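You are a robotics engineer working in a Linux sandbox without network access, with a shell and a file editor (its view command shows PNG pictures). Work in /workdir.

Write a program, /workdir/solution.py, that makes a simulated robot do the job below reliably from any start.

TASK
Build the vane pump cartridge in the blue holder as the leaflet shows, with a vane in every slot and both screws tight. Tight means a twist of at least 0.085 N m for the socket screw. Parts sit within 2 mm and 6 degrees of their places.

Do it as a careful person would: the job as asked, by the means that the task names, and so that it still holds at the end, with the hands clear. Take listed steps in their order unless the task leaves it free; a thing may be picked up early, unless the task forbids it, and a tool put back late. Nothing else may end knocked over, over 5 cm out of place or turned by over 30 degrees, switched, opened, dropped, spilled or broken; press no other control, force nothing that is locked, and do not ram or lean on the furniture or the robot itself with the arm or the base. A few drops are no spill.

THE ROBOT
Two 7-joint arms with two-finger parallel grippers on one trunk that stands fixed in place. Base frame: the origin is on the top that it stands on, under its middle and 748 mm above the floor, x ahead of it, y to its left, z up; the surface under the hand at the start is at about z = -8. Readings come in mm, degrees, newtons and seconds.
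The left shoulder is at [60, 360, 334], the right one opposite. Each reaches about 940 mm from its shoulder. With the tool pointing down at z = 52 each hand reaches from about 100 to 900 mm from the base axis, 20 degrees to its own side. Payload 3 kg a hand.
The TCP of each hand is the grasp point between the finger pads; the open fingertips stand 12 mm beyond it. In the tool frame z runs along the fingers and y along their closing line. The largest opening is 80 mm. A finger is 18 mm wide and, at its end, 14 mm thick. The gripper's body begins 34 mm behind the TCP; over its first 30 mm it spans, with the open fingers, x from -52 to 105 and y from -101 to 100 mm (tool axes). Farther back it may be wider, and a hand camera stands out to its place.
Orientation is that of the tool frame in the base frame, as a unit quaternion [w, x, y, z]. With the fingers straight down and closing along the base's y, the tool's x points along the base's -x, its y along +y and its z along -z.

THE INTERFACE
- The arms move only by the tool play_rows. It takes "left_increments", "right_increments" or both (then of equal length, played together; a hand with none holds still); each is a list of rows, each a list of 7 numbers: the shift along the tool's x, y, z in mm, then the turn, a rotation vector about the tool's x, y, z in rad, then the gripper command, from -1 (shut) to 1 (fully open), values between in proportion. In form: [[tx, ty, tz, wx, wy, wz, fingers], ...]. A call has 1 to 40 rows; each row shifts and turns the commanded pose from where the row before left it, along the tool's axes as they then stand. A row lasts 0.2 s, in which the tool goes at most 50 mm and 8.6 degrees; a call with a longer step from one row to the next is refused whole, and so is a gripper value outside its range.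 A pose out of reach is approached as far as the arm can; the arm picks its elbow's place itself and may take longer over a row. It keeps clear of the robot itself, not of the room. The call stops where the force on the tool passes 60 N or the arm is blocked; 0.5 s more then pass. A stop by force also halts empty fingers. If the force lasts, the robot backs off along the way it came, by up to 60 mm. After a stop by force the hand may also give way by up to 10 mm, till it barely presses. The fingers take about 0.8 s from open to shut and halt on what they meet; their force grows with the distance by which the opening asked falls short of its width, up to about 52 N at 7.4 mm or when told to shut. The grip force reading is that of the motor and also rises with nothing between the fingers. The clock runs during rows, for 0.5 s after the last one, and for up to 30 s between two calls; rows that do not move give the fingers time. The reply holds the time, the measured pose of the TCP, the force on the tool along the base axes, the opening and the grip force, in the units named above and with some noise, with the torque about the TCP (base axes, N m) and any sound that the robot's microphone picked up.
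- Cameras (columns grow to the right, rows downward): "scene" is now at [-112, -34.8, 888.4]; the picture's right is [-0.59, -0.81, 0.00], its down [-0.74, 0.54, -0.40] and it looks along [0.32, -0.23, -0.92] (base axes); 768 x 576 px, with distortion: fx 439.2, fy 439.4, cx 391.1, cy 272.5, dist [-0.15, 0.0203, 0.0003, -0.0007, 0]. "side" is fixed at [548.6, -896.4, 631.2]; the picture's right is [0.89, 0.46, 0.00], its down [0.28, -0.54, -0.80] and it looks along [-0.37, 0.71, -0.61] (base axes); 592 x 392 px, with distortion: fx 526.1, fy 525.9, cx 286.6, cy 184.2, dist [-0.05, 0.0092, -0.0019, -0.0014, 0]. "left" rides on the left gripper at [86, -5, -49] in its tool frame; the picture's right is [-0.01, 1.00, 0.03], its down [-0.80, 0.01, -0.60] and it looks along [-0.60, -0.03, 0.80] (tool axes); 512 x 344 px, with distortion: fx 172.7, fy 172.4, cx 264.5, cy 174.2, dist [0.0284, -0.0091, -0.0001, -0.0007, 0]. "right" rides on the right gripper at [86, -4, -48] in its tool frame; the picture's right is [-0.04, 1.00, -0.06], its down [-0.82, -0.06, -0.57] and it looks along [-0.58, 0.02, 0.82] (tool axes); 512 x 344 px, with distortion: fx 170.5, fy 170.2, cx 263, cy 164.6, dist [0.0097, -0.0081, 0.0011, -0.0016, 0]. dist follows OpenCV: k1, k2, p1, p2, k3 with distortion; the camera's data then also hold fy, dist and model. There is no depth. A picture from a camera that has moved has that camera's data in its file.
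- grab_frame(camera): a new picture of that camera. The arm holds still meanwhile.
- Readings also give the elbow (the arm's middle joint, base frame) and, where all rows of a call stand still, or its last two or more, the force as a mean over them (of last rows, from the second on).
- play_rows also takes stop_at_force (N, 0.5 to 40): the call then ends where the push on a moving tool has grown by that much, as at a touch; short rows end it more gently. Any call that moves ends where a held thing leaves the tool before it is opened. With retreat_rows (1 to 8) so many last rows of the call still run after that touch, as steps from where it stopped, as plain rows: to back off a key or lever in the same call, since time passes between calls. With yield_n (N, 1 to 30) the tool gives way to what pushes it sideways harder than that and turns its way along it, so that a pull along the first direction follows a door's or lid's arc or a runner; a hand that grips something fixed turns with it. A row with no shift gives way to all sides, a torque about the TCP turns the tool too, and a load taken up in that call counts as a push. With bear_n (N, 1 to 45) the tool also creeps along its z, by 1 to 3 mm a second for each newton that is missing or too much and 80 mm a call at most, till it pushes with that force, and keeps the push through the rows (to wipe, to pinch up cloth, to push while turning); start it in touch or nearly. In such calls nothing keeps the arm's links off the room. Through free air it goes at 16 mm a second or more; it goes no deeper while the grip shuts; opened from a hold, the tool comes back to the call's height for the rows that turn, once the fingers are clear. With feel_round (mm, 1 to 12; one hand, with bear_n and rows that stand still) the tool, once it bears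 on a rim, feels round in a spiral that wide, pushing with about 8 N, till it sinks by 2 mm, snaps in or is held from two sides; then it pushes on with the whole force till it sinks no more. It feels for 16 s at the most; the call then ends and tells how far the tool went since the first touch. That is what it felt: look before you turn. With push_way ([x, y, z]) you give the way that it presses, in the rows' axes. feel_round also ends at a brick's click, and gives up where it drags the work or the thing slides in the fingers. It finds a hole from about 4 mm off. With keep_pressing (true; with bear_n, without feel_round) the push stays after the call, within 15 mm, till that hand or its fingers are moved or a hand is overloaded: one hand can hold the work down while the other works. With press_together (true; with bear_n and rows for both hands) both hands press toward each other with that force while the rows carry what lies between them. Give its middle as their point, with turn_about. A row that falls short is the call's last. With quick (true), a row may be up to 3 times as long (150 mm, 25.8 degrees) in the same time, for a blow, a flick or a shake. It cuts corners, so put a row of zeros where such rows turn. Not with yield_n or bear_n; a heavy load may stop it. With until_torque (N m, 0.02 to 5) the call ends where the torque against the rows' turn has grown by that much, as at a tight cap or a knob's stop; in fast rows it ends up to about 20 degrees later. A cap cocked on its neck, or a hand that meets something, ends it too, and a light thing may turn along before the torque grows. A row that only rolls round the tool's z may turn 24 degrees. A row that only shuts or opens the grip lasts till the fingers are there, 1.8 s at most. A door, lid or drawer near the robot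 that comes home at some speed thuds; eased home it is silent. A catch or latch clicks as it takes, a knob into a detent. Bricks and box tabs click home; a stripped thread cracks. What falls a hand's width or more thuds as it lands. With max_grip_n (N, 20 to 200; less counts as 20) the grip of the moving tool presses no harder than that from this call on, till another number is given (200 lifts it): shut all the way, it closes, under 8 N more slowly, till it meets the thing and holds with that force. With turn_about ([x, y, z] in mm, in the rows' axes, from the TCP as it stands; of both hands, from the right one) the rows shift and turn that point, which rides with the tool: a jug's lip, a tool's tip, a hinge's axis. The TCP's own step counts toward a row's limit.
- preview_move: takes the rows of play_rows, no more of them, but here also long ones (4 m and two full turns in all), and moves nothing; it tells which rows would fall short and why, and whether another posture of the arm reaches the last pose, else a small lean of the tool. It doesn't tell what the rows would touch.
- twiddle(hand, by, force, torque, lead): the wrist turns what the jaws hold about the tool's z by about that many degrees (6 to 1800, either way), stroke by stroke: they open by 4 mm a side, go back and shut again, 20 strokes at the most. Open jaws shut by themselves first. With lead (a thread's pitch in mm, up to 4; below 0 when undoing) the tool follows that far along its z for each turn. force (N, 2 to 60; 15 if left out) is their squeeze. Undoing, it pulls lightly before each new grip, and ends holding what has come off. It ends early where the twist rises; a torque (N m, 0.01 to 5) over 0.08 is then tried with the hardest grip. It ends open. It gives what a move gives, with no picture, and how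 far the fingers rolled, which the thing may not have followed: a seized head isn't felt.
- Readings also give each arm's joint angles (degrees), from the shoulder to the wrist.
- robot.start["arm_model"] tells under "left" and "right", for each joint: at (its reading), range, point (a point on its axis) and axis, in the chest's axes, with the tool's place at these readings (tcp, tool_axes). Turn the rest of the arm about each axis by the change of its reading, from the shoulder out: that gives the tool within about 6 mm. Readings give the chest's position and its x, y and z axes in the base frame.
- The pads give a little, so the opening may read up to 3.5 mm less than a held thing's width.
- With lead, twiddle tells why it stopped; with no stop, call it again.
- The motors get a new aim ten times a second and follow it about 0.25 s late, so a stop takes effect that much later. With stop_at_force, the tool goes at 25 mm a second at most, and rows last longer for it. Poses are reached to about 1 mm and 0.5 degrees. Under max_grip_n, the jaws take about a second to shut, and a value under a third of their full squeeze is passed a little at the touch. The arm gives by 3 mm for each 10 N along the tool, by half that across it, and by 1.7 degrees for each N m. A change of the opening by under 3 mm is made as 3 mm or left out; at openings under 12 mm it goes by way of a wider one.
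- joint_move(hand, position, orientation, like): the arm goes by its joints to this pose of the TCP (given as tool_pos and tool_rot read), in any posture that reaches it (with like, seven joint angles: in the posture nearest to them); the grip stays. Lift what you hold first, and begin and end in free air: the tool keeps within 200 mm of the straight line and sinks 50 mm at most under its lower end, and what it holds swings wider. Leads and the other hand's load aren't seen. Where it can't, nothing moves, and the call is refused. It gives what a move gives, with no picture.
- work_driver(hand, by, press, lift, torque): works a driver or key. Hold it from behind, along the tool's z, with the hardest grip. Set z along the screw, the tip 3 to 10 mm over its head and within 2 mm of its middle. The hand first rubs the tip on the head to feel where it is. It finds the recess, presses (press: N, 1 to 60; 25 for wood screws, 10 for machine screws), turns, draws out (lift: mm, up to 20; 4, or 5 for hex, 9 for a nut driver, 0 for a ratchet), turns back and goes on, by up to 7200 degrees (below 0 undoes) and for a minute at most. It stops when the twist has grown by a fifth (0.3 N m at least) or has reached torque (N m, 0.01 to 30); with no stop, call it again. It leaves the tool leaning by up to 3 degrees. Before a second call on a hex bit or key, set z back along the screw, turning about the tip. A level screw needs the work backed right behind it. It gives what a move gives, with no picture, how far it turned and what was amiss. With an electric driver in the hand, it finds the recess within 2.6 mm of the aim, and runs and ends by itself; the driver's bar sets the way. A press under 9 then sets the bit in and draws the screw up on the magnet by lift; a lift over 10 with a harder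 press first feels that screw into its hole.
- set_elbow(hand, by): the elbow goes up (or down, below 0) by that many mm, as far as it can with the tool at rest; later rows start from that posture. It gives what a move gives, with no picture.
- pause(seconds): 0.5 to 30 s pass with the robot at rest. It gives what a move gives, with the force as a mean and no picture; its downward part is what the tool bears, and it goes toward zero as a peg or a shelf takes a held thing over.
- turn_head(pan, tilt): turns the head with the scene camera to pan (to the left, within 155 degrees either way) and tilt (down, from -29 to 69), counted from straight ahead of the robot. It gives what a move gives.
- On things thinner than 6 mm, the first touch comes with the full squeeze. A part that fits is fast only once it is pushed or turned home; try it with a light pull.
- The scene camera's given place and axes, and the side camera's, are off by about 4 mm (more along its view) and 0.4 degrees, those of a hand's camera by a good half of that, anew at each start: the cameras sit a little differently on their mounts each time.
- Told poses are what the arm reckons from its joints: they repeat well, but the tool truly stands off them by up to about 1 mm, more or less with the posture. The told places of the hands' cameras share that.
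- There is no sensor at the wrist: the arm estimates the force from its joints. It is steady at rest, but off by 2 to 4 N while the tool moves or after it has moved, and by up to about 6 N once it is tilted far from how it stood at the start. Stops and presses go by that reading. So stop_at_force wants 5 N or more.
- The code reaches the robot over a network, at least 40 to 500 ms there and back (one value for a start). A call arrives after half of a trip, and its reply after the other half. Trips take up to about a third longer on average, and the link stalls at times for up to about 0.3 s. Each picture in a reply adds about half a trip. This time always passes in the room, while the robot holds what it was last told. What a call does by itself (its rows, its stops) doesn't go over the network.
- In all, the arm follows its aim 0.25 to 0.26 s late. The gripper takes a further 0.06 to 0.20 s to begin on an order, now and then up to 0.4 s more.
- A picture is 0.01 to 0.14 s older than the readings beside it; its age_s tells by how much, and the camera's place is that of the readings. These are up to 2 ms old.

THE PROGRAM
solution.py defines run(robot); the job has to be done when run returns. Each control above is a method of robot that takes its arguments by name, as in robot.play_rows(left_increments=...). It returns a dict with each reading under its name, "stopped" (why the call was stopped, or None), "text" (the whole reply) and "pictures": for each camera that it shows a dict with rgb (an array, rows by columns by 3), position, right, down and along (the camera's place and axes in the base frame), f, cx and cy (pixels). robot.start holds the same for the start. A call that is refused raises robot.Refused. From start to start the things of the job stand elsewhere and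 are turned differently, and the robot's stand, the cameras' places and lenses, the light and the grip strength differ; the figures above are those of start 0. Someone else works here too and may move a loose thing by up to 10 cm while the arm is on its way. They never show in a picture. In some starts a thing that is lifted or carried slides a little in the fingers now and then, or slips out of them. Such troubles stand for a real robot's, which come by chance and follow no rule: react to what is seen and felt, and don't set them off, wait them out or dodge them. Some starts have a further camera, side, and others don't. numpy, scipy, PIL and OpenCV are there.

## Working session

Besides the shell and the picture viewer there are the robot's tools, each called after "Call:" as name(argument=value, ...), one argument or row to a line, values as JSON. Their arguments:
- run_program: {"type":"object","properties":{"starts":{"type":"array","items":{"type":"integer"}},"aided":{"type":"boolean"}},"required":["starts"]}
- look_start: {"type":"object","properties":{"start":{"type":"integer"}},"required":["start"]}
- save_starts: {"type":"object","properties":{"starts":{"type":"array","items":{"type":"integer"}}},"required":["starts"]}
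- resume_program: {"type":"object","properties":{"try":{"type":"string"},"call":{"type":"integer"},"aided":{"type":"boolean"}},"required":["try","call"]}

Start 0 reads:
clock: 0.0
left_tool_pos: [548.3, -107.1, 341.6]
left_tool_rot: [0.0, 0.0, 1.0, 0.0]
left_force: [0.0, 0.0, 0.0]
left_wrist_torque: [0.0, 0.0, 0.0]
left_width: 80.0
left_gripper_force: 0.1
left_joint angles: [40.5, 22.7, 3.9, 86.2, -1.6, 71.2, 44.6]
left_elbow: [206.9, 227.1, 594.0]
right_tool_pos: [340.5, -436.0, 320.7]
right_tool_rot: [-0.001, 0.0, 1.0, 0.0]
right_force: [0.0, 0.0, 0.0]
right_wrist_torque: [0.0, 0.0, 0.0]
right_width: 80.0
right_gripper_force: 0.1
right_joint angles: [2.6, -50.4, -16.5, 161.6, -13.7, 68.2, -2.9]
right_elbow: [-132.0, -391.9, 596.0]
chest position: [-0.1, 0.0, 334.1]
chest axes: [[1.0, 0.0, 0.0], [0.0, 1.0, 0.0], [0.0, 0.0, 1.0]]
head pan, tilt: [-35.9, 66.5]
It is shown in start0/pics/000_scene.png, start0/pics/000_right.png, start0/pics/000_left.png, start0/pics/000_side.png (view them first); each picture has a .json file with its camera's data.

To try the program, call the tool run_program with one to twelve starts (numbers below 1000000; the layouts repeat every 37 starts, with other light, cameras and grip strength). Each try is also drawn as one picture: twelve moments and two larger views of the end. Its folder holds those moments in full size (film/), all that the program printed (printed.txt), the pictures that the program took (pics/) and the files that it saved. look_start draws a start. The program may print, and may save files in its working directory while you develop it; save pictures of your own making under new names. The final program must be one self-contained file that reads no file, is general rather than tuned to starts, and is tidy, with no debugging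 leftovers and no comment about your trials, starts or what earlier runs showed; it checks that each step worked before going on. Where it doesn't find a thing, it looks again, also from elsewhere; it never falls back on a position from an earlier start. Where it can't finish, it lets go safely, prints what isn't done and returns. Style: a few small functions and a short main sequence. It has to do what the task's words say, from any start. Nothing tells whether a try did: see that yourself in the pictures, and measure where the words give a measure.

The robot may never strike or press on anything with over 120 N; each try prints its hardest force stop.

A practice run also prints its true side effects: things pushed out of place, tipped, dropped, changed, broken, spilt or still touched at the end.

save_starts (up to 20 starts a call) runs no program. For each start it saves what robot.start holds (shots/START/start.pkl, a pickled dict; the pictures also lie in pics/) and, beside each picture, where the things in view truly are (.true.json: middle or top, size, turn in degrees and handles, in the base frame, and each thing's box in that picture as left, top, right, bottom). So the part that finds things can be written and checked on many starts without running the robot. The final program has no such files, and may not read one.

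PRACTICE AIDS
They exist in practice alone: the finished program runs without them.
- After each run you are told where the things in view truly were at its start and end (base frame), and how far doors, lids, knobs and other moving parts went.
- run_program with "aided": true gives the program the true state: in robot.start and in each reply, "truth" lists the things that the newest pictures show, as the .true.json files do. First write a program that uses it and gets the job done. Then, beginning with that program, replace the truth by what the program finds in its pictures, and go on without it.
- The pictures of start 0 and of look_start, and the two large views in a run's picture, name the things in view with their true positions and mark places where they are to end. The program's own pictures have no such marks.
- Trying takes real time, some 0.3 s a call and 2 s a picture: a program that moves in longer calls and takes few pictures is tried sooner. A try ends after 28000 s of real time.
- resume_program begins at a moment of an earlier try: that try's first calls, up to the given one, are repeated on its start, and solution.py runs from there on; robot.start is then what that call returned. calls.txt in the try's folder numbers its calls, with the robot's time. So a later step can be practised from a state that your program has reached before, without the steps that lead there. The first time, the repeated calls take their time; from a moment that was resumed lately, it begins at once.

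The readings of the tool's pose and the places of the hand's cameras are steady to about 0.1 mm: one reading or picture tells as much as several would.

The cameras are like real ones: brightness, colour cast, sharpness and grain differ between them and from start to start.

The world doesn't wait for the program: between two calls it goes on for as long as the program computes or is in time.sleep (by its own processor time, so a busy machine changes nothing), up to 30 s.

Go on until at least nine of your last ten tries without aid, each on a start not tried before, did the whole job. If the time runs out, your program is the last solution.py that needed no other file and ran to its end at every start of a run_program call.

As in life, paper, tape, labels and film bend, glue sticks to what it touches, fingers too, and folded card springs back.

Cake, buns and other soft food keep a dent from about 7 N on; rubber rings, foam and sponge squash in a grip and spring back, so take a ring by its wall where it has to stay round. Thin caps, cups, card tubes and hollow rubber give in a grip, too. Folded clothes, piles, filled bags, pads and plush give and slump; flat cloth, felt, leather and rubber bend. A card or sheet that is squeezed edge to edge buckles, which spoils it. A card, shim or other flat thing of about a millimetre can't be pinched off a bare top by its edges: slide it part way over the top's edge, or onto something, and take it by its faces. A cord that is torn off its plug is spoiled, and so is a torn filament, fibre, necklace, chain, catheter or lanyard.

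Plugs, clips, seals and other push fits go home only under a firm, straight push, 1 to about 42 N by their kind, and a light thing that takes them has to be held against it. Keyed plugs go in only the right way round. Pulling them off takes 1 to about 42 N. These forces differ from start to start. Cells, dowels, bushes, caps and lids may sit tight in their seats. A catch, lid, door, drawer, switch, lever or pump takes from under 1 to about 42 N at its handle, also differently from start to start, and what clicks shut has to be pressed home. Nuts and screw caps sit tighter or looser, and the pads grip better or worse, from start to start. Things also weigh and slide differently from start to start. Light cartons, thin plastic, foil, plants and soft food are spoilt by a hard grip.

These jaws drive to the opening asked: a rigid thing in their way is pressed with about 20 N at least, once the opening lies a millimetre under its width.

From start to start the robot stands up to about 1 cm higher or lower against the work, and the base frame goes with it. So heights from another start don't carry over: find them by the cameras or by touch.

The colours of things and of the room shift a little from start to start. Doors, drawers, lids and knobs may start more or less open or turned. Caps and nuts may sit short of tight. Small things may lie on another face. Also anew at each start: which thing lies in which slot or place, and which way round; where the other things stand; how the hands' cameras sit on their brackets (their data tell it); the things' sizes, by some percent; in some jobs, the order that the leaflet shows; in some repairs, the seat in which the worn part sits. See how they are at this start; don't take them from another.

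```bash
cd /workdir; ls -laR . | head -50; for f in start0/pics/*.json; do echo $f; cat $f; echo; done; nproc; python3 -V
```

```text
.:
total 16
drwxr-xr-x  4 agent agent 4096 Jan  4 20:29 .
drwxr-xr-x 22 root  root  4096 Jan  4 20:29 ..
drwxr-xr-x  2 agent agent 4096 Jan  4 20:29 pics
drwxr-xr-x  3 agent agent 4096 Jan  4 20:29 start0

./pics:
total 8
drwxr-xr-x 2 agent agent 4096 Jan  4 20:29 .
drwxr-xr-x 4 agent agent 4096 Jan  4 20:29 ..

./start0:
total 12
drwxr-xr-x 3 agent agent 4096 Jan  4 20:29 .
drwxr-xr-x 4 agent agent 4096 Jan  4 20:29 ..
drwxr-xr-x 2 agent agent 4096 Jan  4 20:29 pics

./start0/pics:
total 1420
drwxr-xr-x 2 agent agent   4096 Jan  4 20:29 .
drwxr-xr-x 3 agent agent   4096 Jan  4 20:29 ..
-rw-r--r-- 1 agent agent    277 Jan  1  1970 000_left.json
-rw-r--r-- 1 agent agent 223241 Jan  1  1970 000_left.png
-rw-r--r-- 1 agent agent    274 Jan  1  1970 000_right.json
-rw-r--r-- 1 agent agent 237528 Jan  1  1970 000_right.png
-rw-r--r-- 1 agent agent    273 Jan  1  1970 000_scene.json
-rw-r--r-- 1 agent agent 632830 Jan  1  1970 000_scene.png
-rw-r--r-- 1 agent agent    273 Jan  1  1970 000_side.json
-rw-r--r-- 1 agent agent 329049 Jan  1  1970 000_side.png
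start0/pics/000_left.json
{"position": [462.6, -111.7, 392.5], "right": [0.0086, 0.9996, -0.0257], "down": [0.7989, 0.0085, 0.6014], "along": [0.6014, -0.0256, -0.7985], "f": 172.7, "cx": 264.5, "cy": 174.2, "fy": 172.4, "dist": [0.0284, -0.0091, -0.0001, -0.0007, 0], "model": "radial", "age_s": 0.024}
start0/pics/000_right.json
{"position": [254.2, -439.6, 369.2], "right": [0.0391, 0.9976, 0.0576], "down": [0.8173, -0.065, 0.5726], "along": [0.5749, 0.0247, -0.8179], "f": 170.5, "cx": 263.0, "cy": 164.6, "fy": 170.2, "dist": [0.0097, -0.0081, 0.0011, -0.0016, 0], "model": "radial", "age_s": 0.029}
start0/pics/000_scene.json
{"position": [-112.0, -34.8, 888.4], "right": [-0.587, -0.8096, 0.0], "down": [-0.7422, 0.5381, -0.3993], "along": [0.3233, -0.2344, -0.9168], "f": 439.2, "cx": 391.1, "cy": 272.5, "fy": 439.4, "dist": [-0.15, 0.0203, 0.0003, -0.0007, 0], "model": "radial", "age_s": 0.047}
start0/pics/000_side.json
{"position": [548.6, -896.4, 631.2], "right": [0.8881, 0.4597, 0.0], "down": [0.2784, -0.5377, -0.7958], "along": [-0.3659, 0.7067, -0.6055], "f": 526.1, "cx": 286.6, "cy": 184.2, "fy": 525.9, "dist": [-0.05, 0.0092, -0.0019, -0.0014, 0], "model": "radial", "age_s": 0.028}
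2
Python 3.13.15
```

View /workdir/start0/pics/000_scene.png

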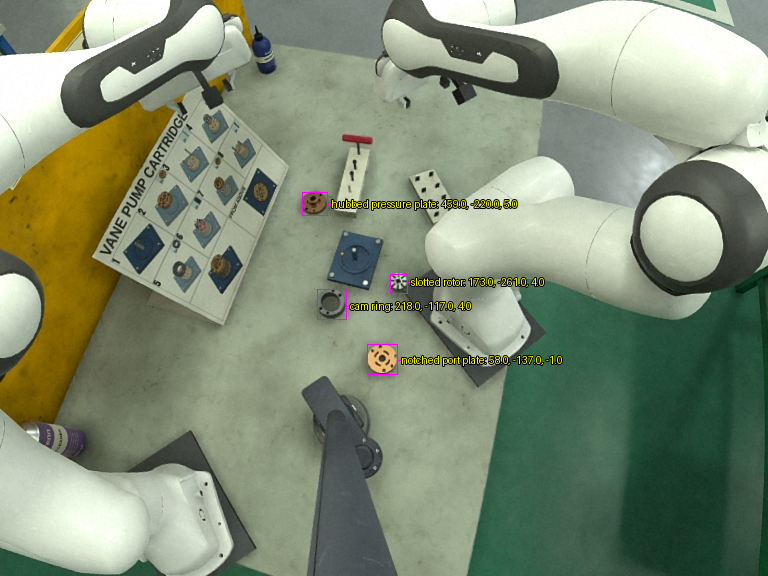

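View /workdir/start0/pics/000_right.png

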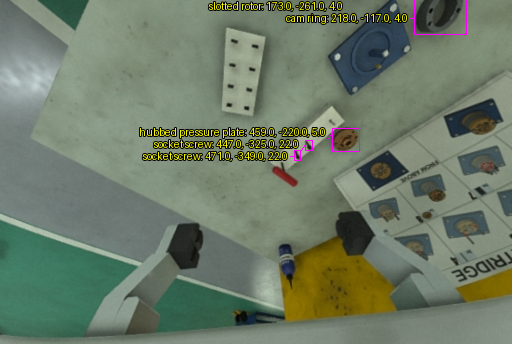

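View /workdir/start0/pics/000_left.png

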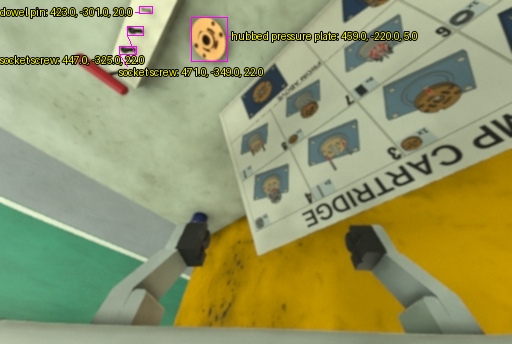

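View /workdir/start0/pics/000_side.png

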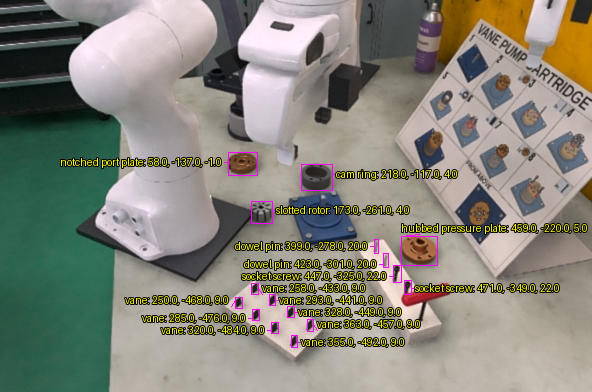

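Call:
save_starts(
  starts=[0,1,2,3,4,5,6,7,8,9,10,11,12,13,14,15,16,17,18,19],
)

```text
shots/0: start.pkl, pics/000_scene.true.json, pics/000_right.true.json, pics/000_left.true.json, pics/000_side.true.json
shots/1: start.pkl, pics/000_scene.true.json, pics/000_right.true.json, pics/000_left.true.json, pics/000_side.true.json
shots/2: start.pkl, pics/000_scene.true.json, pics/000_right.true.json, pics/000_left.true.json, pics/000_side.true.json
shots/3: start.pkl, pics/000_scene.true.json, pics/000_right.true.json, pics/000_left.true.json, pics/000_side.true.json
shots/4: start.pkl, pics/000_scene.true.json, pics/000_right.true.json, pics/000_left.true.json, pics/000_side.true.json
shots/5: start.pkl, pics/000_scene.true.json, pics/000_right.true.json, pics/000_left.true.json, pics/000_side.true.json
shots/6: start.pkl, pics/000_scene.true.json, pics/000_right.true.json, pics/000_left.true.json, pics/000_side.true.json
shots/7: start.pkl, pics/000_scene.true.json, pics/000_right.true.json, pics/000_left.true.json, pics/000_side.true.json
shots/8: start.pkl, pics/000_scene.true.json, pics/000_right.true.json, pics/000_left.true.json, pics/000_side.true.json
shots/9: start.pkl, pics/000_scene.true.json, pics/000_right.true.json, pics/000_left.true.json, pics/000_side.true.json
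shots/10: start.pkl, pics/000_scene.true.json, pics/000_right.true.json, pics/000_left.true.json, pics/000_side.true.json
shots/11: start.pkl, pics/000_scene.true.json, pics/000_right.true.json, pics/000_left.true.json, pics/000_side.true.json
shots/12: start.pkl, pics/000_scene.true.json, pics/000_right.true.json, pics/000_left.true.json, pics/000_side.true.json
shots/13: start.pkl, pics/000_scene.true.json, pics/000_right.true.json, pics/000_left.true.json, pics/000_side.true.json
shots/14: start.pkl, pics/000_scene.true.json, pics/000_right.true.json, pics/000_left.true.json, pics/000_side.true.json
shots/15: start.pkl, pics/000_scene.true.json, pics/000_right.true.json, pics/000_left.true.json, pics/000_side.true.json
shots/16: start.pkl, pics/000_scene.true.json, pics/000_right.true.json, pics/000_left.true.json, pics/000_side.true.json
shots/17: start.pkl, pics/000_scene.true.json, pics/000_right.true.json, pics/000_left.true.json, pics/000_side.true.json
shots/18: start.pkl, pics/000_scene.true.json, pics/000_right.true.json, pics/000_left.true.json, pics/000_side.true.json
shots/19: start.pkl, pics/000_scene.true.json, pics/000_right.true.json, pics/000_left.true.json, pics/000_side.true.json
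```

Call:
look_start(
  start=1,
)

```text
clock: 0.0
left_tool_pos: [552.5, -92.5, 310.1]
left_tool_rot: [0.0, -0.001, 1.0, 0.0]
left_force: [0.0, 0.0, 0.0]
left_wrist_torque: [0.0, 0.0, 0.0]
left_width: 80.0
left_gripper_force: 0.1
left_joint angles: [47.1, 22.3, -5.4, 91.4, 2.2, 66.4, 41.3]
left_elbow: [198.9, 222.1, 595.1]
right_tool_pos: [336.7, -415.2, 361.9]
right_tool_rot: [0.0, 0.0, 1.0, 0.0]
right_force: [0.0, 0.0, 0.0]
right_wrist_torque: [0.0, 0.0, 0.0]
right_width: 80.0
right_gripper_force: 0.0
right_joint angles: [-5.1, -52.1, -5.1, 157.6, -4.2, 74.4, -7.1]
right_elbow: [-139.2, -350.3, 593.1]
chest position: [0.0, 0.2, 333.9]
chest axes: [[1.0, 0.0, 0.0], [0.0, 1.0, 0.0], [0.0, 0.0, 1.0]]
head pan, tilt: [-11.7, 64.7]
pictures: runs/002_start1/pics/000_scene.png, runs/002_start1/pics/000_right.png, runs/002_start1/pics/000_left.png, runs/002_start1/pics/000_side.png
```

```bash
cd /workdir; ls; ls shots/0/pics; for f in shots/0/pics/*.true.json; do echo $f; cat $f; echo; done
```

```text
pics
runs
shots
start0
000_left.json
000_left.png
000_left.true.json
000_right.json
000_right.png
000_right.true.json
000_scene.json
000_scene.png
000_scene.true.json
000_side.json
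000_side.png
000_side.true.json
shots/0/pics/000_left.true.json
{"time_s": 0.0, "things": [{"name": "notched port plate", "centre": [58.0, -137.0, -1.0], "size": [60.0, 59.0, 14.0], "yaw": 154.0, "tilt": 0, "foot_top_z": [-8.0, 6.0]}, {"name": "slotted rotor", "centre": [173.0, -261.0, 4.0], "size": [37.0, 37.0, 24.0], "yaw": 164.0, "tilt": 0, "foot_top_z": [-8.0, 15.0]}, {"name": "cam ring", "centre": [218.0, -117.0, 4.0], "size": [60.0, 60.0, 24.0], "yaw": 91.0, "tilt": 0, "foot_top_z": [-8.0, 16.0]}, {"name": "hubbed pressure plate", "centre": [459.0, -220.0, 5.0], "size": [60.0, 60.0, 26.0], "yaw": 108.0, "tilt": 0, "foot_top_z": [-8.0, 18.0], "box": [191, 17, 227, 61]}, {"name": "vane", "centre": [250.0, -468.0, 9.0], "size": [10.0, 3.0, 24.0], "yaw": -103.0, "tilt": 0, "foot_top_z": [-3.0, 20.0]}, {"name": "vane", "centre": [285.0, -476.0, 9.0], "size": [10.0, 3.0, 24.0], "yaw": -103.0, "tilt": 0, "foot_top_z": [-3.0, 20.0]}, {"name": "vane", "centre": [320.0, -484.0, 9.0], "size": [10.0, 3.0, 24.0], "yaw": -103.0, "tilt": 0, "foot_top_z": [-3.0, 20.0]}, {"name": "vane", "centre": [355.0, -492.0, 9.0], "size": [10.0, 3.0, 24.0], "yaw": -103.0, "tilt": 0, "foot_top_z": [-3.0, 20.0]}, {"name": "vane", "centre": [258.0, -433.0, 9.0], "size": [10.0, 3.0, 24.0], "yaw": -103.0, "tilt": 0, "foot_top_z": [-3.0, 20.0]}, {"name": "vane", "centre": [293.0, -441.0, 9.0], "size": [10.0, 3.0, 24.0], "yaw": -103.0, "tilt": 0, "foot_top_z": [-3.0, 20.0]}, {"name": "vane", "centre": [328.0, -449.0, 9.0], "size": [10.0, 3.0, 24.0], "yaw": -107.0, "tilt": 0, "foot_top_z": [-3.0, 20.0]}, {"name": "vane", "centre": [363.0, -457.0, 9.0], "size": [10.0, 3.0, 24.0], "yaw": -103.0, "tilt": 0, "foot_top_z": [-3.0, 20.0]}, {"name": "dowel pin", "centre": [399.0, -278.0, 20.0], "size": [5.0,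 5.0, 46.0], "yaw": -7.0, "tilt": 0, "foot_top_z": [-3.0, 43.0]}, {"name": "dowel pin", "centre": [423.0, -301.0, 20.0], "size": [5.0, 5.0, 46.0], "yaw": 116.0, "tilt": 0, "foot_top_z": [-3.0, 43.0], "box": [139, 6, 152, 13]}, {"name": "socket screw", "centre": [447.0, -325.0, 22.0], "size": [10.0, 10.0, 51.0], "yaw": -147.0, "tilt": 0, "foot_top_z": [-3.0, 48.0], "box": [127, 26, 143, 35]}, {"name": "socket screw", "centre": [471.0, -349.0, 22.0], "size": [10.0, 10.0, 51.0], "yaw": 71.0, "tilt": 0, "foot_top_z": [-3.0, 48.0], "box": [119, 46, 136, 54]}]}
shots/0/pics/000_right.true.json
{"time_s": 0.0, "things": [{"name": "notched port plate", "centre": [58.0, -137.0, -1.0], "size": [60.0, 59.0, 14.0], "yaw": 154.0, "tilt": 0, "foot_top_z": [-8.0, 6.0]}, {"name": "slotted rotor", "centre": [173.0, -261.0, 4.0], "size": [37.0, 37.0, 24.0], "yaw": 164.0, "tilt": 0, "foot_top_z": [-8.0, 15.0], "box": [349, -34, 382, -7]}, {"name": "cam ring", "centre": [218.0, -117.0, 4.0], "size": [60.0, 60.0, 24.0], "yaw": 91.0, "tilt": 0, "foot_top_z": [-8.0, 16.0], "box": [414, -16, 466, 34]}, {"name": "hubbed pressure plate", "centre": [459.0, -220.0, 5.0], "size": [60.0, 60.0, 26.0], "yaw": 108.0, "tilt": 0, "foot_top_z": [-8.0, 18.0], "box": [332, 128, 359, 151]}, {"name": "vane", "centre": [250.0, -468.0, 9.0], "size": [10.0, 3.0, 24.0], "yaw": -103.0, "tilt": 0, "foot_top_z": [-3.0, 20.0]}, {"name": "vane", "centre": [285.0, -476.0, 9.0], "size": [10.0, 3.0, 24.0], "yaw": -103.0, "tilt": 0, "foot_top_z": [-3.0, 20.0]}, {"name": "vane", "centre": [320.0, -484.0, 9.0], "size": [10.0, 3.0, 24.0], "yaw": -103.0, "tilt": 0, "foot_top_z": [-3.0, 20.0]}, {"name": "vane", "centre": [355.0, -492.0, 9.0], "size": [10.0, 3.0, 24.0], "yaw": -103.0, "tilt": 0, "foot_top_z": [-3.0, 20.0]}, {"name":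 "vane", "centre": [258.0, -433.0, 9.0], "size": [10.0, 3.0, 24.0], "yaw": -103.0, "tilt": 0, "foot_top_z": [-3.0, 20.0]}, {"name": "vane", "centre": [293.0, -441.0, 9.0], "size": [10.0, 3.0, 24.0], "yaw": -103.0, "tilt": 0, "foot_top_z": [-3.0, 20.0]}, {"name": "vane", "centre": [328.0, -449.0, 9.0], "size": [10.0, 3.0, 24.0], "yaw": -107.0, "tilt": 0, "foot_top_z": [-3.0, 20.0]}, {"name": "vane", "centre": [363.0, -457.0, 9.0], "size": [10.0, 3.0, 24.0], "yaw": -103.0, "tilt": 0, "foot_top_z": [-3.0, 20.0]}, {"name": "dowel pin", "centre": [399.0, -278.0, 20.0], "size": [5.0, 5.0, 46.0], "yaw": -7.0, "tilt": 0, "foot_top_z": [-3.0, 43.0]}, {"name": "dowel pin", "centre": [423.0, -301.0, 20.0], "size": [5.0, 5.0, 46.0], "yaw": 116.0, "tilt": 0, "foot_top_z": [-3.0, 43.0]}, {"name": "socket screw", "centre": [447.0, -325.0, 22.0], "size": [10.0, 10.0, 51.0], "yaw": -147.0, "tilt": 0, "foot_top_z": [-3.0, 48.0], "box": [305, 140, 312, 150]}, {"name": "socket screw", "centre": [471.0, -349.0, 22.0], "size": [10.0, 10.0, 51.0], "yaw": 71.0, "tilt": 0, "foot_top_z": [-3.0, 48.0], "box": [294, 150, 300, 160]}]}
shots/0/pics/000_scene.true.json
{"time_s": 0.0, "things": [{"name": "notched port plate", "centre": [58.0, -137.0, -1.0], "size": [60.0, 59.0, 14.0], "yaw": 154.0, "tilt": 0, "foot_top_z": [-8.0, 6.0], "box": [367, 344, 397, 374]}, {"name": "slotted rotor", "centre": [173.0, -261.0, 4.0], "size": [37.0, 37.0, 24.0], "yaw": 164.0, "tilt": 0, "foot_top_z": [-8.0, 15.0], "box": [390, 274, 407, 293]}, {"name": "cam ring", "centre": [218.0, -117.0, 4.0], "size": [60.0, 60.0, 24.0], "yaw": 91.0, "tilt": 0, "foot_top_z": [-8.0, 16.0], "box": [317, 289, 346, 319]}, {"name": "hubbed pressure plate", "centre": [459.0, -220.0, 5.0], "size": [60.0, 60.0, 26.0], "yaw": 108.0, "tilt":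 0, "foot_top_z": [-8.0, 18.0], "box": [302, 192, 327, 215]}, {"name": "vane", "centre": [250.0, -468.0, 9.0], "size": [10.0, 3.0, 24.0], "yaw": -103.0, "tilt": 0, "foot_top_z": [-3.0, 20.0]}, {"name": "vane", "centre": [285.0, -476.0, 9.0], "size": [10.0, 3.0, 24.0], "yaw": -103.0, "tilt": 0, "foot_top_z": [-3.0, 20.0]}, {"name": "vane", "centre": [320.0, -484.0, 9.0], "size": [10.0, 3.0, 24.0], "yaw": -103.0, "tilt": 0, "foot_top_z": [-3.0, 20.0]}, {"name": "vane", "centre": [355.0, -492.0, 9.0], "size": [10.0, 3.0, 24.0], "yaw": -103.0, "tilt": 0, "foot_top_z": [-3.0, 20.0]}, {"name": "vane", "centre": [258.0, -433.0, 9.0], "size": [10.0, 3.0, 24.0], "yaw": -103.0, "tilt": 0, "foot_top_z": [-3.0, 20.0]}, {"name": "vane", "centre": [293.0, -441.0, 9.0], "size": [10.0, 3.0, 24.0], "yaw": -103.0, "tilt": 0, "foot_top_z": [-3.0, 20.0]}, {"name": "vane", "centre": [328.0, -449.0, 9.0], "size": [10.0, 3.0, 24.0], "yaw": -107.0, "tilt": 0, "foot_top_z": [-3.0, 20.0]}, {"name": "vane", "centre": [363.0, -457.0, 9.0], "size": [10.0, 3.0, 24.0], "yaw": -103.0, "tilt": 0, "foot_top_z": [-3.0, 20.0]}, {"name": "dowel pin", "centre": [399.0, -278.0, 20.0], "size": [5.0, 5.0, 46.0], "yaw": -7.0, "tilt": 0, "foot_top_z": [-3.0, 43.0]}, {"name": "dowel pin", "centre": [423.0, -301.0, 20.0], "size": [5.0, 5.0, 46.0], "yaw": 116.0, "tilt": 0, "foot_top_z": [-3.0, 43.0]}, {"name": "socket screw", "centre": [447.0, -325.0, 22.0], "size": [10.0, 10.0, 51.0], "yaw": -147.0, "tilt": 0, "foot_top_z": [-3.0, 48.0]}, {"name": "socket screw", "centre": [471.0, -349.0, 22.0], "size": [10.0, 10.0, 51.0], "yaw": 71.0, "tilt": 0, "foot_top_z": [-3.0, 48.0]}]}
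shots/0/pics/000_side.true.json
{"time_s": 0.0, "things": [{"name": "notched port plate", "centre": [58.0, -137.0, -1.0], "size": [60.0, 59.0, 14.0], "yaw": 154.0, "tilt": 0, "foot_top_z": [-8.0, 6.0], "box": [228, 152, 257, 175]}, {"name": "slotted rotor", "centre": [173.0, -261.0, 4.0], "size": [37.0, 37.0, 24.0], "yaw": 164.0, "tilt": 0, "foot_top_z": [-8.0, 15.0], "box": [251, 201, 272, 223]}, {"name": "cam ring", "centre": [218.0, -117.0, 4.0], "size": [60.0, 60.0, 24.0], "yaw": 91.0, "tilt": 0, "foot_top_z": [-8.0, 16.0], "box": [301, 164, 332, 190]}, {"name": "hubbed pressure plate", "centre": [459.0, -220.0, 5.0], "size": [60.0, 60.0, 26.0], "yaw": 108.0, "tilt": 0, "foot_top_z": [-8.0, 18.0], "box": [401, 236, 437, 265]}, {"name": "vane", "centre": [250.0, -468.0, 9.0], "size": [10.0, 3.0, 24.0], "yaw": -103.0, "tilt": 0, "foot_top_z": [-3.0, 20.0], "box": [235, 297, 242, 308]}, {"name": "vane", "centre": [285.0, -476.0, 9.0], "size": [10.0, 3.0, 24.0], "yaw": -103.0, "tilt": 0, "foot_top_z": [-3.0, 20.0], "box": [252, 309, 259, 320]}, {"name": "vane", "centre": [320.0, -484.0, 9.0], "size": [10.0, 3.0, 24.0], "yaw": -103.0, "tilt": 0, "foot_top_z": [-3.0, 20.0], "box": [271, 322, 278, 333]}, {"name": "vane", "centre": [355.0, -492.0, 9.0], "size": [10.0, 3.0, 24.0], "yaw": -103.0, "tilt": 0, "foot_top_z": [-3.0, 20.0], "box": [291, 335, 297, 347]}, {"name": "vane", "centre": [258.0, -433.0, 9.0], "size": [10.0, 3.0, 24.0], "yaw": -103.0, "tilt": 0, "foot_top_z": [-3.0, 20.0], "box": [251, 283, 258, 294]}, {"name": "vane", "centre": [293.0, -441.0, 9.0], "size": [10.0, 3.0, 24.0], "yaw": -103.0, "tilt": 0, "foot_top_z": [-3.0, 20.0], "box": [269, 294, 275, 305]}, {"name": "vane", "centre": [328.0, -449.0, 9.0], "size": [10.0, 3.0, 24.0], "yaw": -107.0, "tilt": 0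, "foot_top_z": [-3.0, 20.0], "box": [287, 306, 294, 317]}, {"name": "vane", "centre": [363.0, -457.0, 9.0], "size": [10.0, 3.0, 24.0], "yaw": -103.0, "tilt": 0, "foot_top_z": [-3.0, 20.0], "box": [307, 319, 313, 331]}, {"name": "dowel pin", "centre": [399.0, -278.0, 20.0], "size": [5.0, 5.0, 46.0], "yaw": -7.0, "tilt": 0, "foot_top_z": [-3.0, 43.0], "box": [374, 239, 378, 253]}, {"name": "dowel pin", "centre": [423.0, -301.0, 20.0], "size": [5.0, 5.0, 46.0], "yaw": 116.0, "tilt": 0, "foot_top_z": [-3.0, 43.0], "box": [383, 253, 388, 267]}, {"name": "socket screw", "centre": [447.0, -325.0, 22.0], "size": [10.0, 10.0, 51.0], "yaw": -147.0, "tilt": 0, "foot_top_z": [-3.0, 48.0], "box": [393, 265, 401, 282]}, {"name": "socket screw", "centre": [471.0, -349.0, 22.0], "size": [10.0, 10.0, 51.0], "yaw": 71.0, "tilt": 0, "foot_top_z": [-3.0, 48.0], "box": [404, 280, 411, 294]}]}
```

View /workdir/runs/002_start1/pics/000_scene.png

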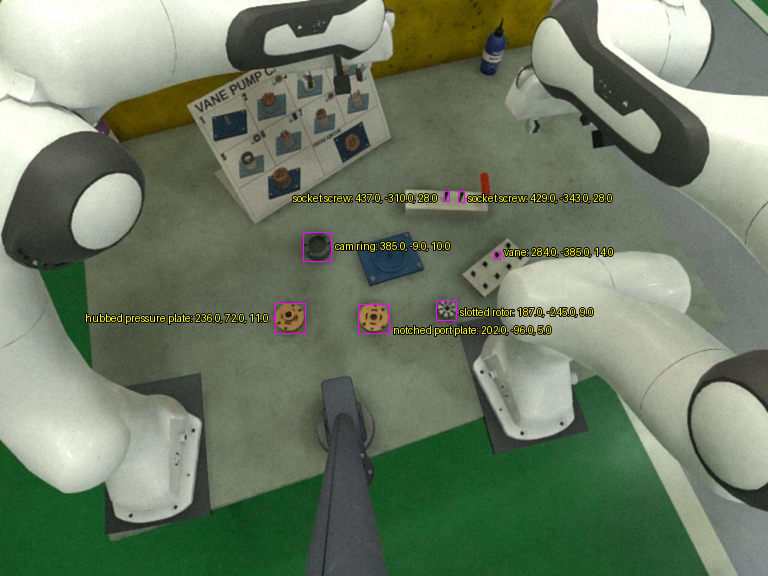

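View /workdir/runs/002_start1/pics/000_side.png

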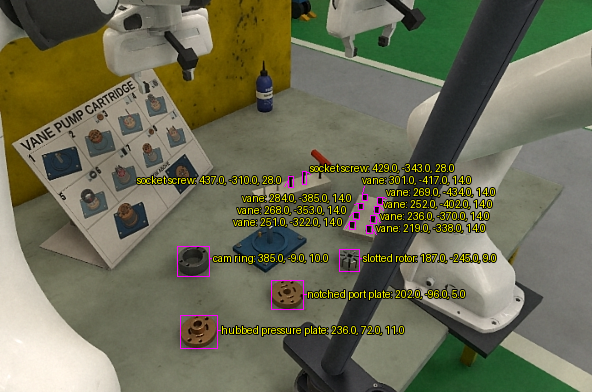

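Call:
save_starts(
  starts=[20,21,22,23,24,25,26,27,28,29,30,31,32,33,34,35,36],
)

```text
shots/20: start.pkl, pics/000_scene.true.json, pics/000_right.true.json, pics/000_left.true.json, pics/000_side.true.json
shots/21: start.pkl, pics/000_scene.true.json, pics/000_right.true.json, pics/000_left.true.json, pics/000_side.true.json
shots/22: start.pkl, pics/000_scene.true.json, pics/000_right.true.json, pics/000_left.true.json, pics/000_side.true.json
shots/23: start.pkl, pics/000_scene.true.json, pics/000_right.true.json, pics/000_left.true.json, pics/000_side.true.json
shots/24: start.pkl, pics/000_scene.true.json, pics/000_right.true.json, pics/000_left.true.json, pics/000_side.true.json
shots/25: start.pkl, pics/000_scene.true.json, pics/000_right.true.json, pics/000_left.true.json, pics/000_side.true.json
shots/26: start.pkl, pics/000_scene.true.json, pics/000_right.true.json, pics/000_left.true.json, pics/000_side.true.json
shots/27: start.pkl, pics/000_scene.true.json, pics/000_right.true.json, pics/000_left.true.json, pics/000_side.true.json
shots/28: start.pkl, pics/000_scene.true.json, pics/000_right.true.json, pics/000_left.true.json, pics/000_side.true.json
shots/29: start.pkl, pics/000_scene.true.json, pics/000_right.true.json, pics/000_left.true.json, pics/000_side.true.json
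shots/30: start.pkl, pics/000_scene.true.json, pics/000_right.true.json, pics/000_left.true.json, pics/000_side.true.json
shots/31: start.pkl, pics/000_scene.true.json, pics/000_right.true.json, pics/000_left.true.json, pics/000_side.true.json
shots/32: start.pkl, pics/000_scene.true.json, pics/000_right.true.json, pics/000_left.true.json, pics/000_side.true.json
shots/33: start.pkl, pics/000_scene.true.json, pics/000_right.true.json, pics/000_left.true.json, pics/000_side.true.json
shots/34: start.pkl, pics/000_scene.true.json, pics/000_right.true.json, pics/000_left.true.json, pics/000_side.true.json
shots/35: start.pkl, pics/000_scene.true.json, pics/000_right.true.json, pics/000_left.true.json, pics/000_side.true.json
shots/36: start.pkl, pics/000_scene.true.json, pics/000_right.true.json, pics/000_left.true.json, pics/000_side.true.json
```

```bash
cd /workdir; mkdir -p dev out; cat > dev/mont.py <<'E'
import cv2,numpy as np,sys
def mont(fs,cols,out,scale=1.0):
    ims=[cv2.imread(f) if isinstance(f,str) else f for f in fs]
    ims=[cv2.resize(i,None,fx=scale,fy=scale,interpolation=cv2.INTER_AREA if scale<1 else cv2.INTER_CUBIC) for i in ims]
    h=max(i.shape[0] for i in ims);w=max(i.shape[1] for i in ims)
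    rows=(len(ims)+cols-1)//cols
    M=np.zeros((rows*h,cols*w,3),np.uint8)
    for k,i in enumerate(ims):
        if i.ndim==2:i=cv2.cvtColor(i,cv2.COLOR_GRAY2BGR)
        M[k//cols*h:k//cols*h+i.shape[0],k%cols*w:k%cols*w+i.shape[1]]=i
    cv2.imwrite(out,M)
if __name__=='__main__':
    mont(sys.argv[4:],int(sys.argv[2]),sys.argv[1],float(sys.argv[3]))
E
python3 dev/mont.py out/m.png 3 0.75 shots/{2,3,4,5,6,7,8,9,10}/pics/000_scene.png
python3 - <<'E'
import pickle
s=pickle.load(open('shots/0/start.pkl','rb'))
for k,v in s.items():
    if k=='pictures':
        for c,p in v.items(): print(c,{a:(b if a!='rgb' else b.shape) for a,b in p.items()})
    else: print(k,repr(v))
E
```

```text
stopped None
text 'clock: 0.0\nleft_tool_pos: [548.3, -107.1, 341.6]\nleft_tool_rot: [0.0, 0.0, 1.0, 0.0]\nleft_force: [0.0, 0.0, 0.0]\nleft_wrist_torque: [0.0, 0.0, 0.0]\nleft_width: 80.0\nleft_gripper_force: 0.1\nleft_joint angles: [40.5, 22.7, 3.9, 86.2, -1.6, 71.2, 44.6]\nleft_elbow: [206.9, 227.1, 594.0]\nright_tool_pos: [340.5, -436.0, 320.7]\nright_tool_rot: [-0.001, 0.0, 1.0, 0.0]\nright_force: [0.0, 0.0, 0.0]\nright_wrist_torque: [0.0, 0.0, 0.0]\nright_width: 80.0\nright_gripper_force: 0.1\nright_joint angles: [2.6, -50.4, -16.5, 161.6, -13.7, 68.2, -2.9]\nright_elbow: [-132.0, -391.9, 596.0]\nchest position: [-0.1, 0.0, 334.1]\nchest axes: [[1.0, 0.0, 0.0], [0.0, 1.0, 0.0], [0.0, 0.0, 1.0]]\nhead pan, tilt: [-35.9, 66.5]'
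clock 0.0
left_tool_pos [548.3, -107.1, 341.6]
left_tool_rot [0.0, 0.0, 1.0, 0.0]
left_force [0.0, 0.0, 0.0]
left_wrist_torque [0.0, 0.0, 0.0]
left_width 80.0
left_gripper_force 0.1
left_joint angles [40.5, 22.7, 3.9, 86.2, -1.6, 71.2, 44.6]
left_elbow [206.9, 227.1, 594.0]
right_tool_pos [340.5, -436.0, 320.7]
right_tool_rot [-0.001, 0.0, 1.0, 0.0]
right_force [0.0, 0.0, 0.0]
right_wrist_torque [0.0, 0.0, 0.0]
right_width 80.0
right_gripper_force 0.1
right_joint angles [2.6, -50.4, -16.5, 161.6, -13.7, 68.2, -2.9]
right_elbow [-132.0, -391.9, 596.0]
chest position [-0.1, 0.0, 334.1]
chest axes [[1.0, 0.0, 0.0], [0.0, 1.0, 0.0], [0.0, 0.0, 1.0]]
head pan, tilt [-35.9, 66.5]
scene {'position': array([-112. ,  -34.8,  888.4]), 'right': array([-0.587 , -0.8096,  0.    ]), 'down': array([-0.7422,  0.5381, -0.3993]), 'along': array([ 0.3233, -0.2344, -0.9168]), 'f': 439.2, 'cx': 391.1, 'cy': 272.5, 'fy': 439.4, 'dist': array([-0.15  ,  0.0203,  0.0003, -0.0007,  0.    ]), 'model': 'radial', 'age_s': 0.047, 'rgb': (576, 768, 3)}
right {'position': array([ 254.2, -439.6,  369.2]), 'right': array([0.0391, 0.9976, 0.0576]), 'down': array([ 0.8173, -0.065 ,  0.5726]), 'along': array([ 0.5749,  0.0247, -0.8179]), 'f': 170.5, 'cx': 263.0, 'cy': 164.6, 'fy': 170.2, 'dist': array([ 0.0097, -0.0081,  0.0011, -0.0016,  0.    ]), 'model': 'radial', 'age_s': 0.029, 'rgb': (344, 512, 3)}
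left {'position': array([ 462.6, -111.7,  392.5]), 'right': array([ 0.0086,  0.9996, -0.0257]), 'down': array([0.7989, 0.0085, 0.6014]), 'along': array([ 0.6014, -0.0256, -0.7985]), 'f': 172.7, 'cx': 264.5, 'cy': 174.2, 'fy': 172.4, 'dist': array([ 0.0284, -0.0091, -0.0001, -0.0007,  0.    ]), 'model': 'radial', 'age_s': 0.024, 'rgb': (344, 512, 3)}
side {'position': array([ 548.6, -896.4,  631.2]), 'right': array([0.8881, 0.4597, 0.    ]), 'down': array([ 0.2784, -0.5377, -0.7958]), 'along': array([-0.3659,  0.7067, -0.6055]), 'f': 526.1, 'cx': 286.6, 'cy': 184.2, 'fy': 525.9, 'dist': array([-0.05  ,  0.0092, -0.0019, -0.0014,  0.    ]), 'model': 'radial', 'age_s': 0.028, 'rgb': (392, 592, 3)}
arm_model {'left': {'at': [40.51, 22.65, 3.91, 86.18, -1.58, 71.2, 44.6], 'range': [[-164.0, 164.0], [-99.0, 99.0], [-164.0, 164.0], [6.0, 174.0], [-164.0, 164.0], [-33.0, 179.0], [-209.0, 119.0]], 'point': [[60.0, 360.0, 0.0], [60.0, 360.0, 0.0], [152.5, 280.9, 291.7], [206.6, 227.3, 260.0], [485.9, -45.1, 214.4], [485.9, -45.1, 214.4], [548.5, -106.9, 107.4]], 'axis': [[0.0, 0.0, -1.0], [0.6496, 0.7603, 0.0], [-0.2928, 0.2502, -0.9229], [0.6959, 0.7177, -0.0262], [-0.6738, 0.6651, 0.322], [0.7025, 0.7117, -0.0001], [-0.0001, 0.0003, 1.0]], 'slides': [False, False, False, False, False, False, False], 'tcp': [548.5, -107.0, 7.4], 'tool_axes': [[-1.0, 0.0004, -0.0001], [0.0004, 1.0, -0.0003], [0.0001, -0.0003, -1.0]]}, 'right': {'at': [2.56, -50.41, -16.5, 161.64, -13.68, 68.21, -2.95], 'range': [[-164.0, 164.0], [-99.0, 99.0], [-164.0, 164.0], [6.0, 174.0], [-164.0, 164.0], [-33.0, 179.0], [-209.0, 119.0]], 'point': [[60.0, -360.0, 0.0], [60.0, -360.0, 0.0], [-183.3, -370.9, 201.4], [-131.9, -392.0, 262.4], [252.9, -431.5, 193.9], [252.9, -431.5, 193.9], [340.6, -436.1, 86.8]], 'axis':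 [[0.0, 0.0, 1.0], [-0.0447, 0.999, 0.0], [-0.7698, -0.0345, 0.6373], [0.1379, 0.966, 0.2188], [0.927, -0.048, -0.3721], [0.0515, 0.9987, -0.0007], [-0.001, -0.0006, -1.0]], 'slides': [False, False, False, False, False, False, False], 'tcp': [340.5, -436.1, -13.2], 'tool_axes': [[-1.0, 0.0, 0.001], [0.0, 1.0, -0.0006], [-0.001, -0.0006, -1.0]]}}
```

View /workdir/out/m.png

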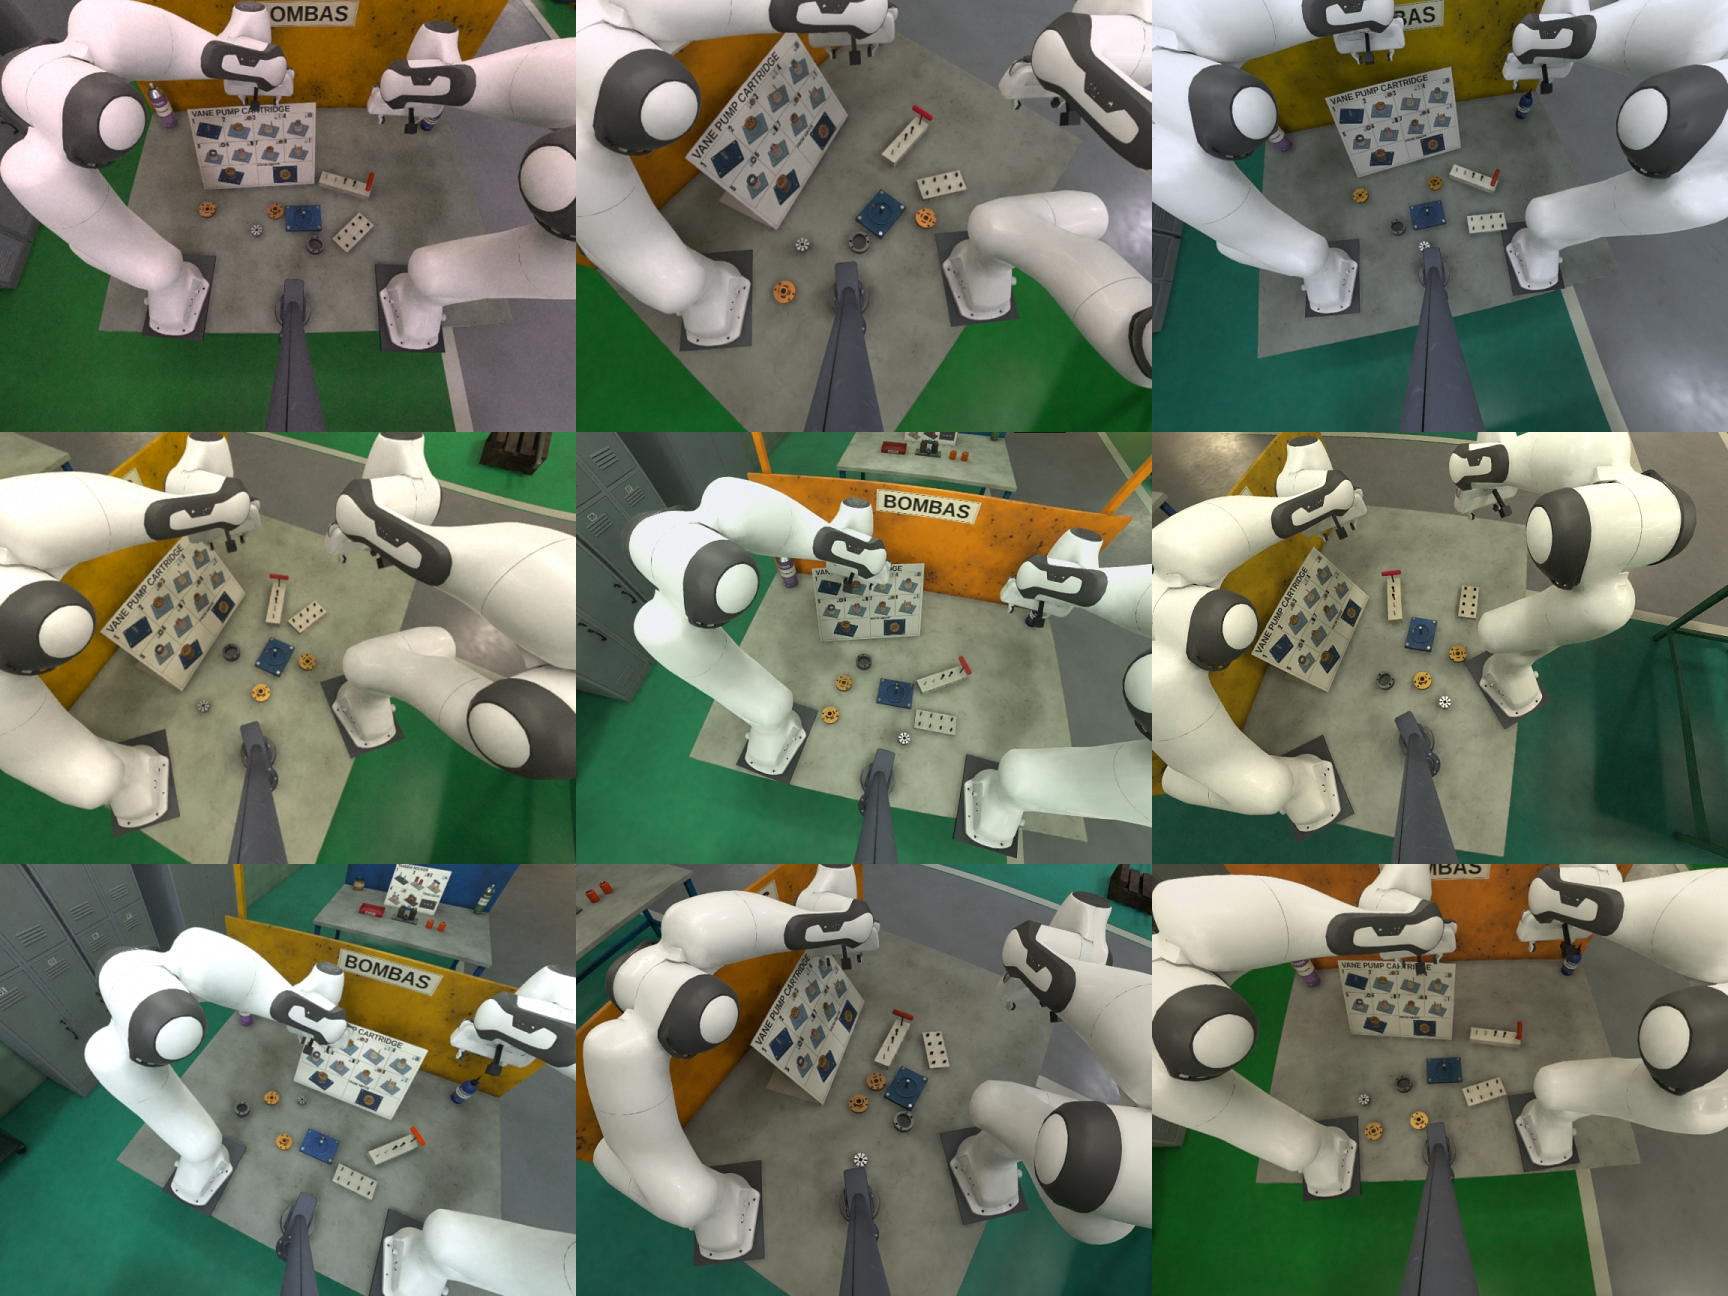

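```bash
cd /workdir; python3 - <<'E'
import json,pickle,numpy as np
for s in range(37):
    t=json.load(open(f'shots/{s}/pics/000_scene.true.json'))['things']
    st=pickle.load(open(f'shots/{s}/start.pkl','rb'))
    o=f'{s:2d} '
    for n in ['notched port plate','slotted rotor','cam ring','hubbed pressure plate']:
        x=[a for a in t if a['name']==n][0]
        o+=f"{n[:3]}({x['centre'][0]:.0f},{x['centre'][1]:.0f}) {x['size'][0]:.0f}x{x['size'][2]:.0f} t{x['tilt']} "
    for n in ['vane','dowel pin','socket screw']:
        x=[a for a in t if a['name']==n]
        c=np.mean([a['centre'] for a in x],0)
        o+=f"{len(x)}{n[:3]}({c[0]:.0f},{c[1]:.0f}) {'x'.join(str(int(v)) for v in x[0]['size'])} "
    o+=f"z{t[0]['foot_top_z'][0]:.0f} {len(t)} {len(st['pictures'])}"
    print(o)
E
```

```text
 0 not(58,-137) 60x14 t0 slo(173,-261) 37x24 t0 cam(218,-117) 60x24 t0 hub(459,-220) 60x26 t0 8van(306,-462) 10x3x24 2dow(411,-290) 5x5x46 2soc(459,-337) 10x10x51 z-8 16 4
 1 not(202,-96) 60x14 t0 slo(187,-245) 37x24 t0 cam(385,-9) 60x24 t0 hub(236,72) 60x26 t0 8van(260,-378) 10x3x24 2dow(449,-260) 5x5x46 2soc(433,-326) 10x10x51 z-2 16 4
 2 not(325,318) 60x14 t0 slo(251,133) 37x24 t0 cam(212,-64) 60x24 t0 hub(332,76) 60x26 t0 8van(264,-193) 10x3x24 2dow(460,-118) 5x5x46 2soc(442,-183) 10x10x51 z-10 16 4
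 3 not(204,-241) 60x14 t0 slo(154,117) 37x24 t0 cam(148,-41) 60x24 t0 hub(30,171) 60x26 t0 8van(307,-307) 10x3x24 2dow(430,-180) 5x5x46 2soc(478,-228) 10x10x51 z-2 16 4
 4 not(328,255) 60x14 t0 slo(99,24) 37x24 t0 cam(183,115) 60x24 t0 hub(352,-40) 60x26 t0 6van(160,-213) 10x3x24 1dow(385,-129) 5x5x46 2soc(344,-203) 10x10x51 z-3 16 4
 5 not(239,-244) 60x14 t0 slo(189,125) 37x24 t0 cam(351,-5) 60x24 t0 hub(180,-62) 60x26 t0 8van(410,-310) 10x3x24 2dow(450,-192) 5x5x46 2soc(510,-222) 10x10x51 z-3 16 4
 6 not(282,209) 60x14 t0 slo(147,-47) 37x24 t0 cam(387,164) 60x24 t0 hub(154,214) 60x26 t0 8van(233,-138) 10x3x24 2dow(365,-86) 5x5x46 2soc(405,-142) 10x10x51 z-8 16 4
 7 not(194,-257) 60x14 t0 slo(65,-135) 37x24 t0 cam(225,4) 60x24 t0 hub(167,-106) 60x26 t0 6van(349,-393) 10x3x24 2dow(448,-135) 5x5x46 2soc(512,-160) 10x10x51 z-5 16 4
 8 not(381,264) 60x14 t0 slo(420,149) 37x24 t0 cam(287,347) 60x24 t0 hub(232,146) 60x26 t0 8van(198,-131) 10x3x24 2dow(322,-190) 5x5x46 2soc(369,-239) 10x10x51 z-9 16 4
 9 not(352,-104) 60x14 t0 slo(113,-20) 37x24 t0 cam(206,-161) 60x24 t0 hub(287,-40) 60x26 t0 6van(437,-320) 10x3x24 2dow(435,-152) 5x5x46 2soc(491,-190) 10x10x51 z-4 16 4
10 not(96,206) 60x14 t0 slo(208,232) 37x24 t0 cam(249,92) 60x24 t0 hub(112,53) 60x26 t0 7van(186,-188) 10x3x24 2dow(402,-208) 5x5x46 2soc(384,-274) 10x10x51 z-8 16 4
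11 not(394,-50) 60x14 t0 slo(111,-175) 37x24 t0 cam(297,7) 60x24 t0 hub(157,30) 60x26 t0 8van(385,-310) 10x3x24 2dow(416,-179) 5x5x46 2soc(474,-215) 10x10x51 z-4 16 4
12 not(153,0) 60x14 t0 slo(201,-268) 37x24 t0 cam(-86,-77) 60x24 t0 hub(136,-162) 60x26 t0 8van(467,-298) 10x3x24 2dow(482,-94) 5x5x46 2soc(509,-156) 10x10x51 z-5 16 4
13 not(314,120) 60x14 t0 slo(53,100) 37x24 t0 cam(185,1) 60x24 t0 hub(452,75) 60x26 t0 8van(194,-183) 10x3x24 2dow(428,-166) 5x5x46 2soc(412,-234) 10x10x51 z-6 16 4
14 not(305,-70) 60x14 t0 slo(162,-211) 37x24 t0 cam(166,25) 60x24 t0 hub(218,151) 60x26 t0 8van(252,-315) 10x3x24 2dow(362,-228) 5x5x46 2soc(420,-263) 10x10x51 z-5 16 4
15 not(239,-253) 60x14 t0 slo(279,29) 37x24 t0 cam(414,-30) 60x24 t0 hub(161,-58) 60x26 t0 8van(325,-384) 10x3x24 2dow(454,-110) 5x5x46 2soc(504,-156) 10x10x51 z-2 16 4
16 not(457,-27) 60x14 t0 slo(170,82) 37x24 t0 cam(213,-34) 60x24 t0 hub(374,146) 60x26 t0 8van(251,-280) 10x3x24 2dow(406,-176) 5x5x46 2soc(404,-244) 10x10x51 z-8 16 4
17 not(165,54) 60x14 t0 slo(6,150) 37x24 t0 cam(126,182) 60x24 t0 hub(286,29) 60x26 t0 8van(141,-213) 10x3x24 2dow(368,-72) 5x5x46 2soc(390,-136) 10x10x51 z-3 16 4
18 not(84,-179) 60x14 t0 slo(350,-28) 37x24 t0 cam(168,73) 60x24 t0 hub(418,-47) 60x26 t0 8van(211,-275) 10x3x24 2dow(440,-233) 5x5x46 2soc(430,-300) 10x10x51 z-5 16 4
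19 not(453,110) 60x14 t0 slo(211,-45) 37x24 t0 cam(421,27) 60x24 t0 hub(245,118) 60x26 t0 8van(214,-179) 10x3x24 2dow(432,-129) 5x5x46 2soc(408,-193) 10x10x51 z-8 16 4
20 not(184,242) 60x14 t0 slo(135,-129) 37x24 t0 cam(381,87) 60x24 t0 hub(301,90) 60x26 t0 7van(214,-278) 10x3x24 2dow(362,-184) 5x5x46 2soc(362,-251) 10x10x51 z-9 16 4
numpy/_core/fromnumeric.py:3860: RuntimeWarning: Mean of empty slice.
  return _methods._mean(a, axis=axis, dtype=dtype,
numpy/_core/_methods.py:144: RuntimeWarning: invalid value encountered in scalar divide
  ret = ret.dtype.type(ret / rcount)
Traceback (most recent call last):
  File "<stdin>", line 12, in <module>
IndexError: invalid index to scalar variable.
```

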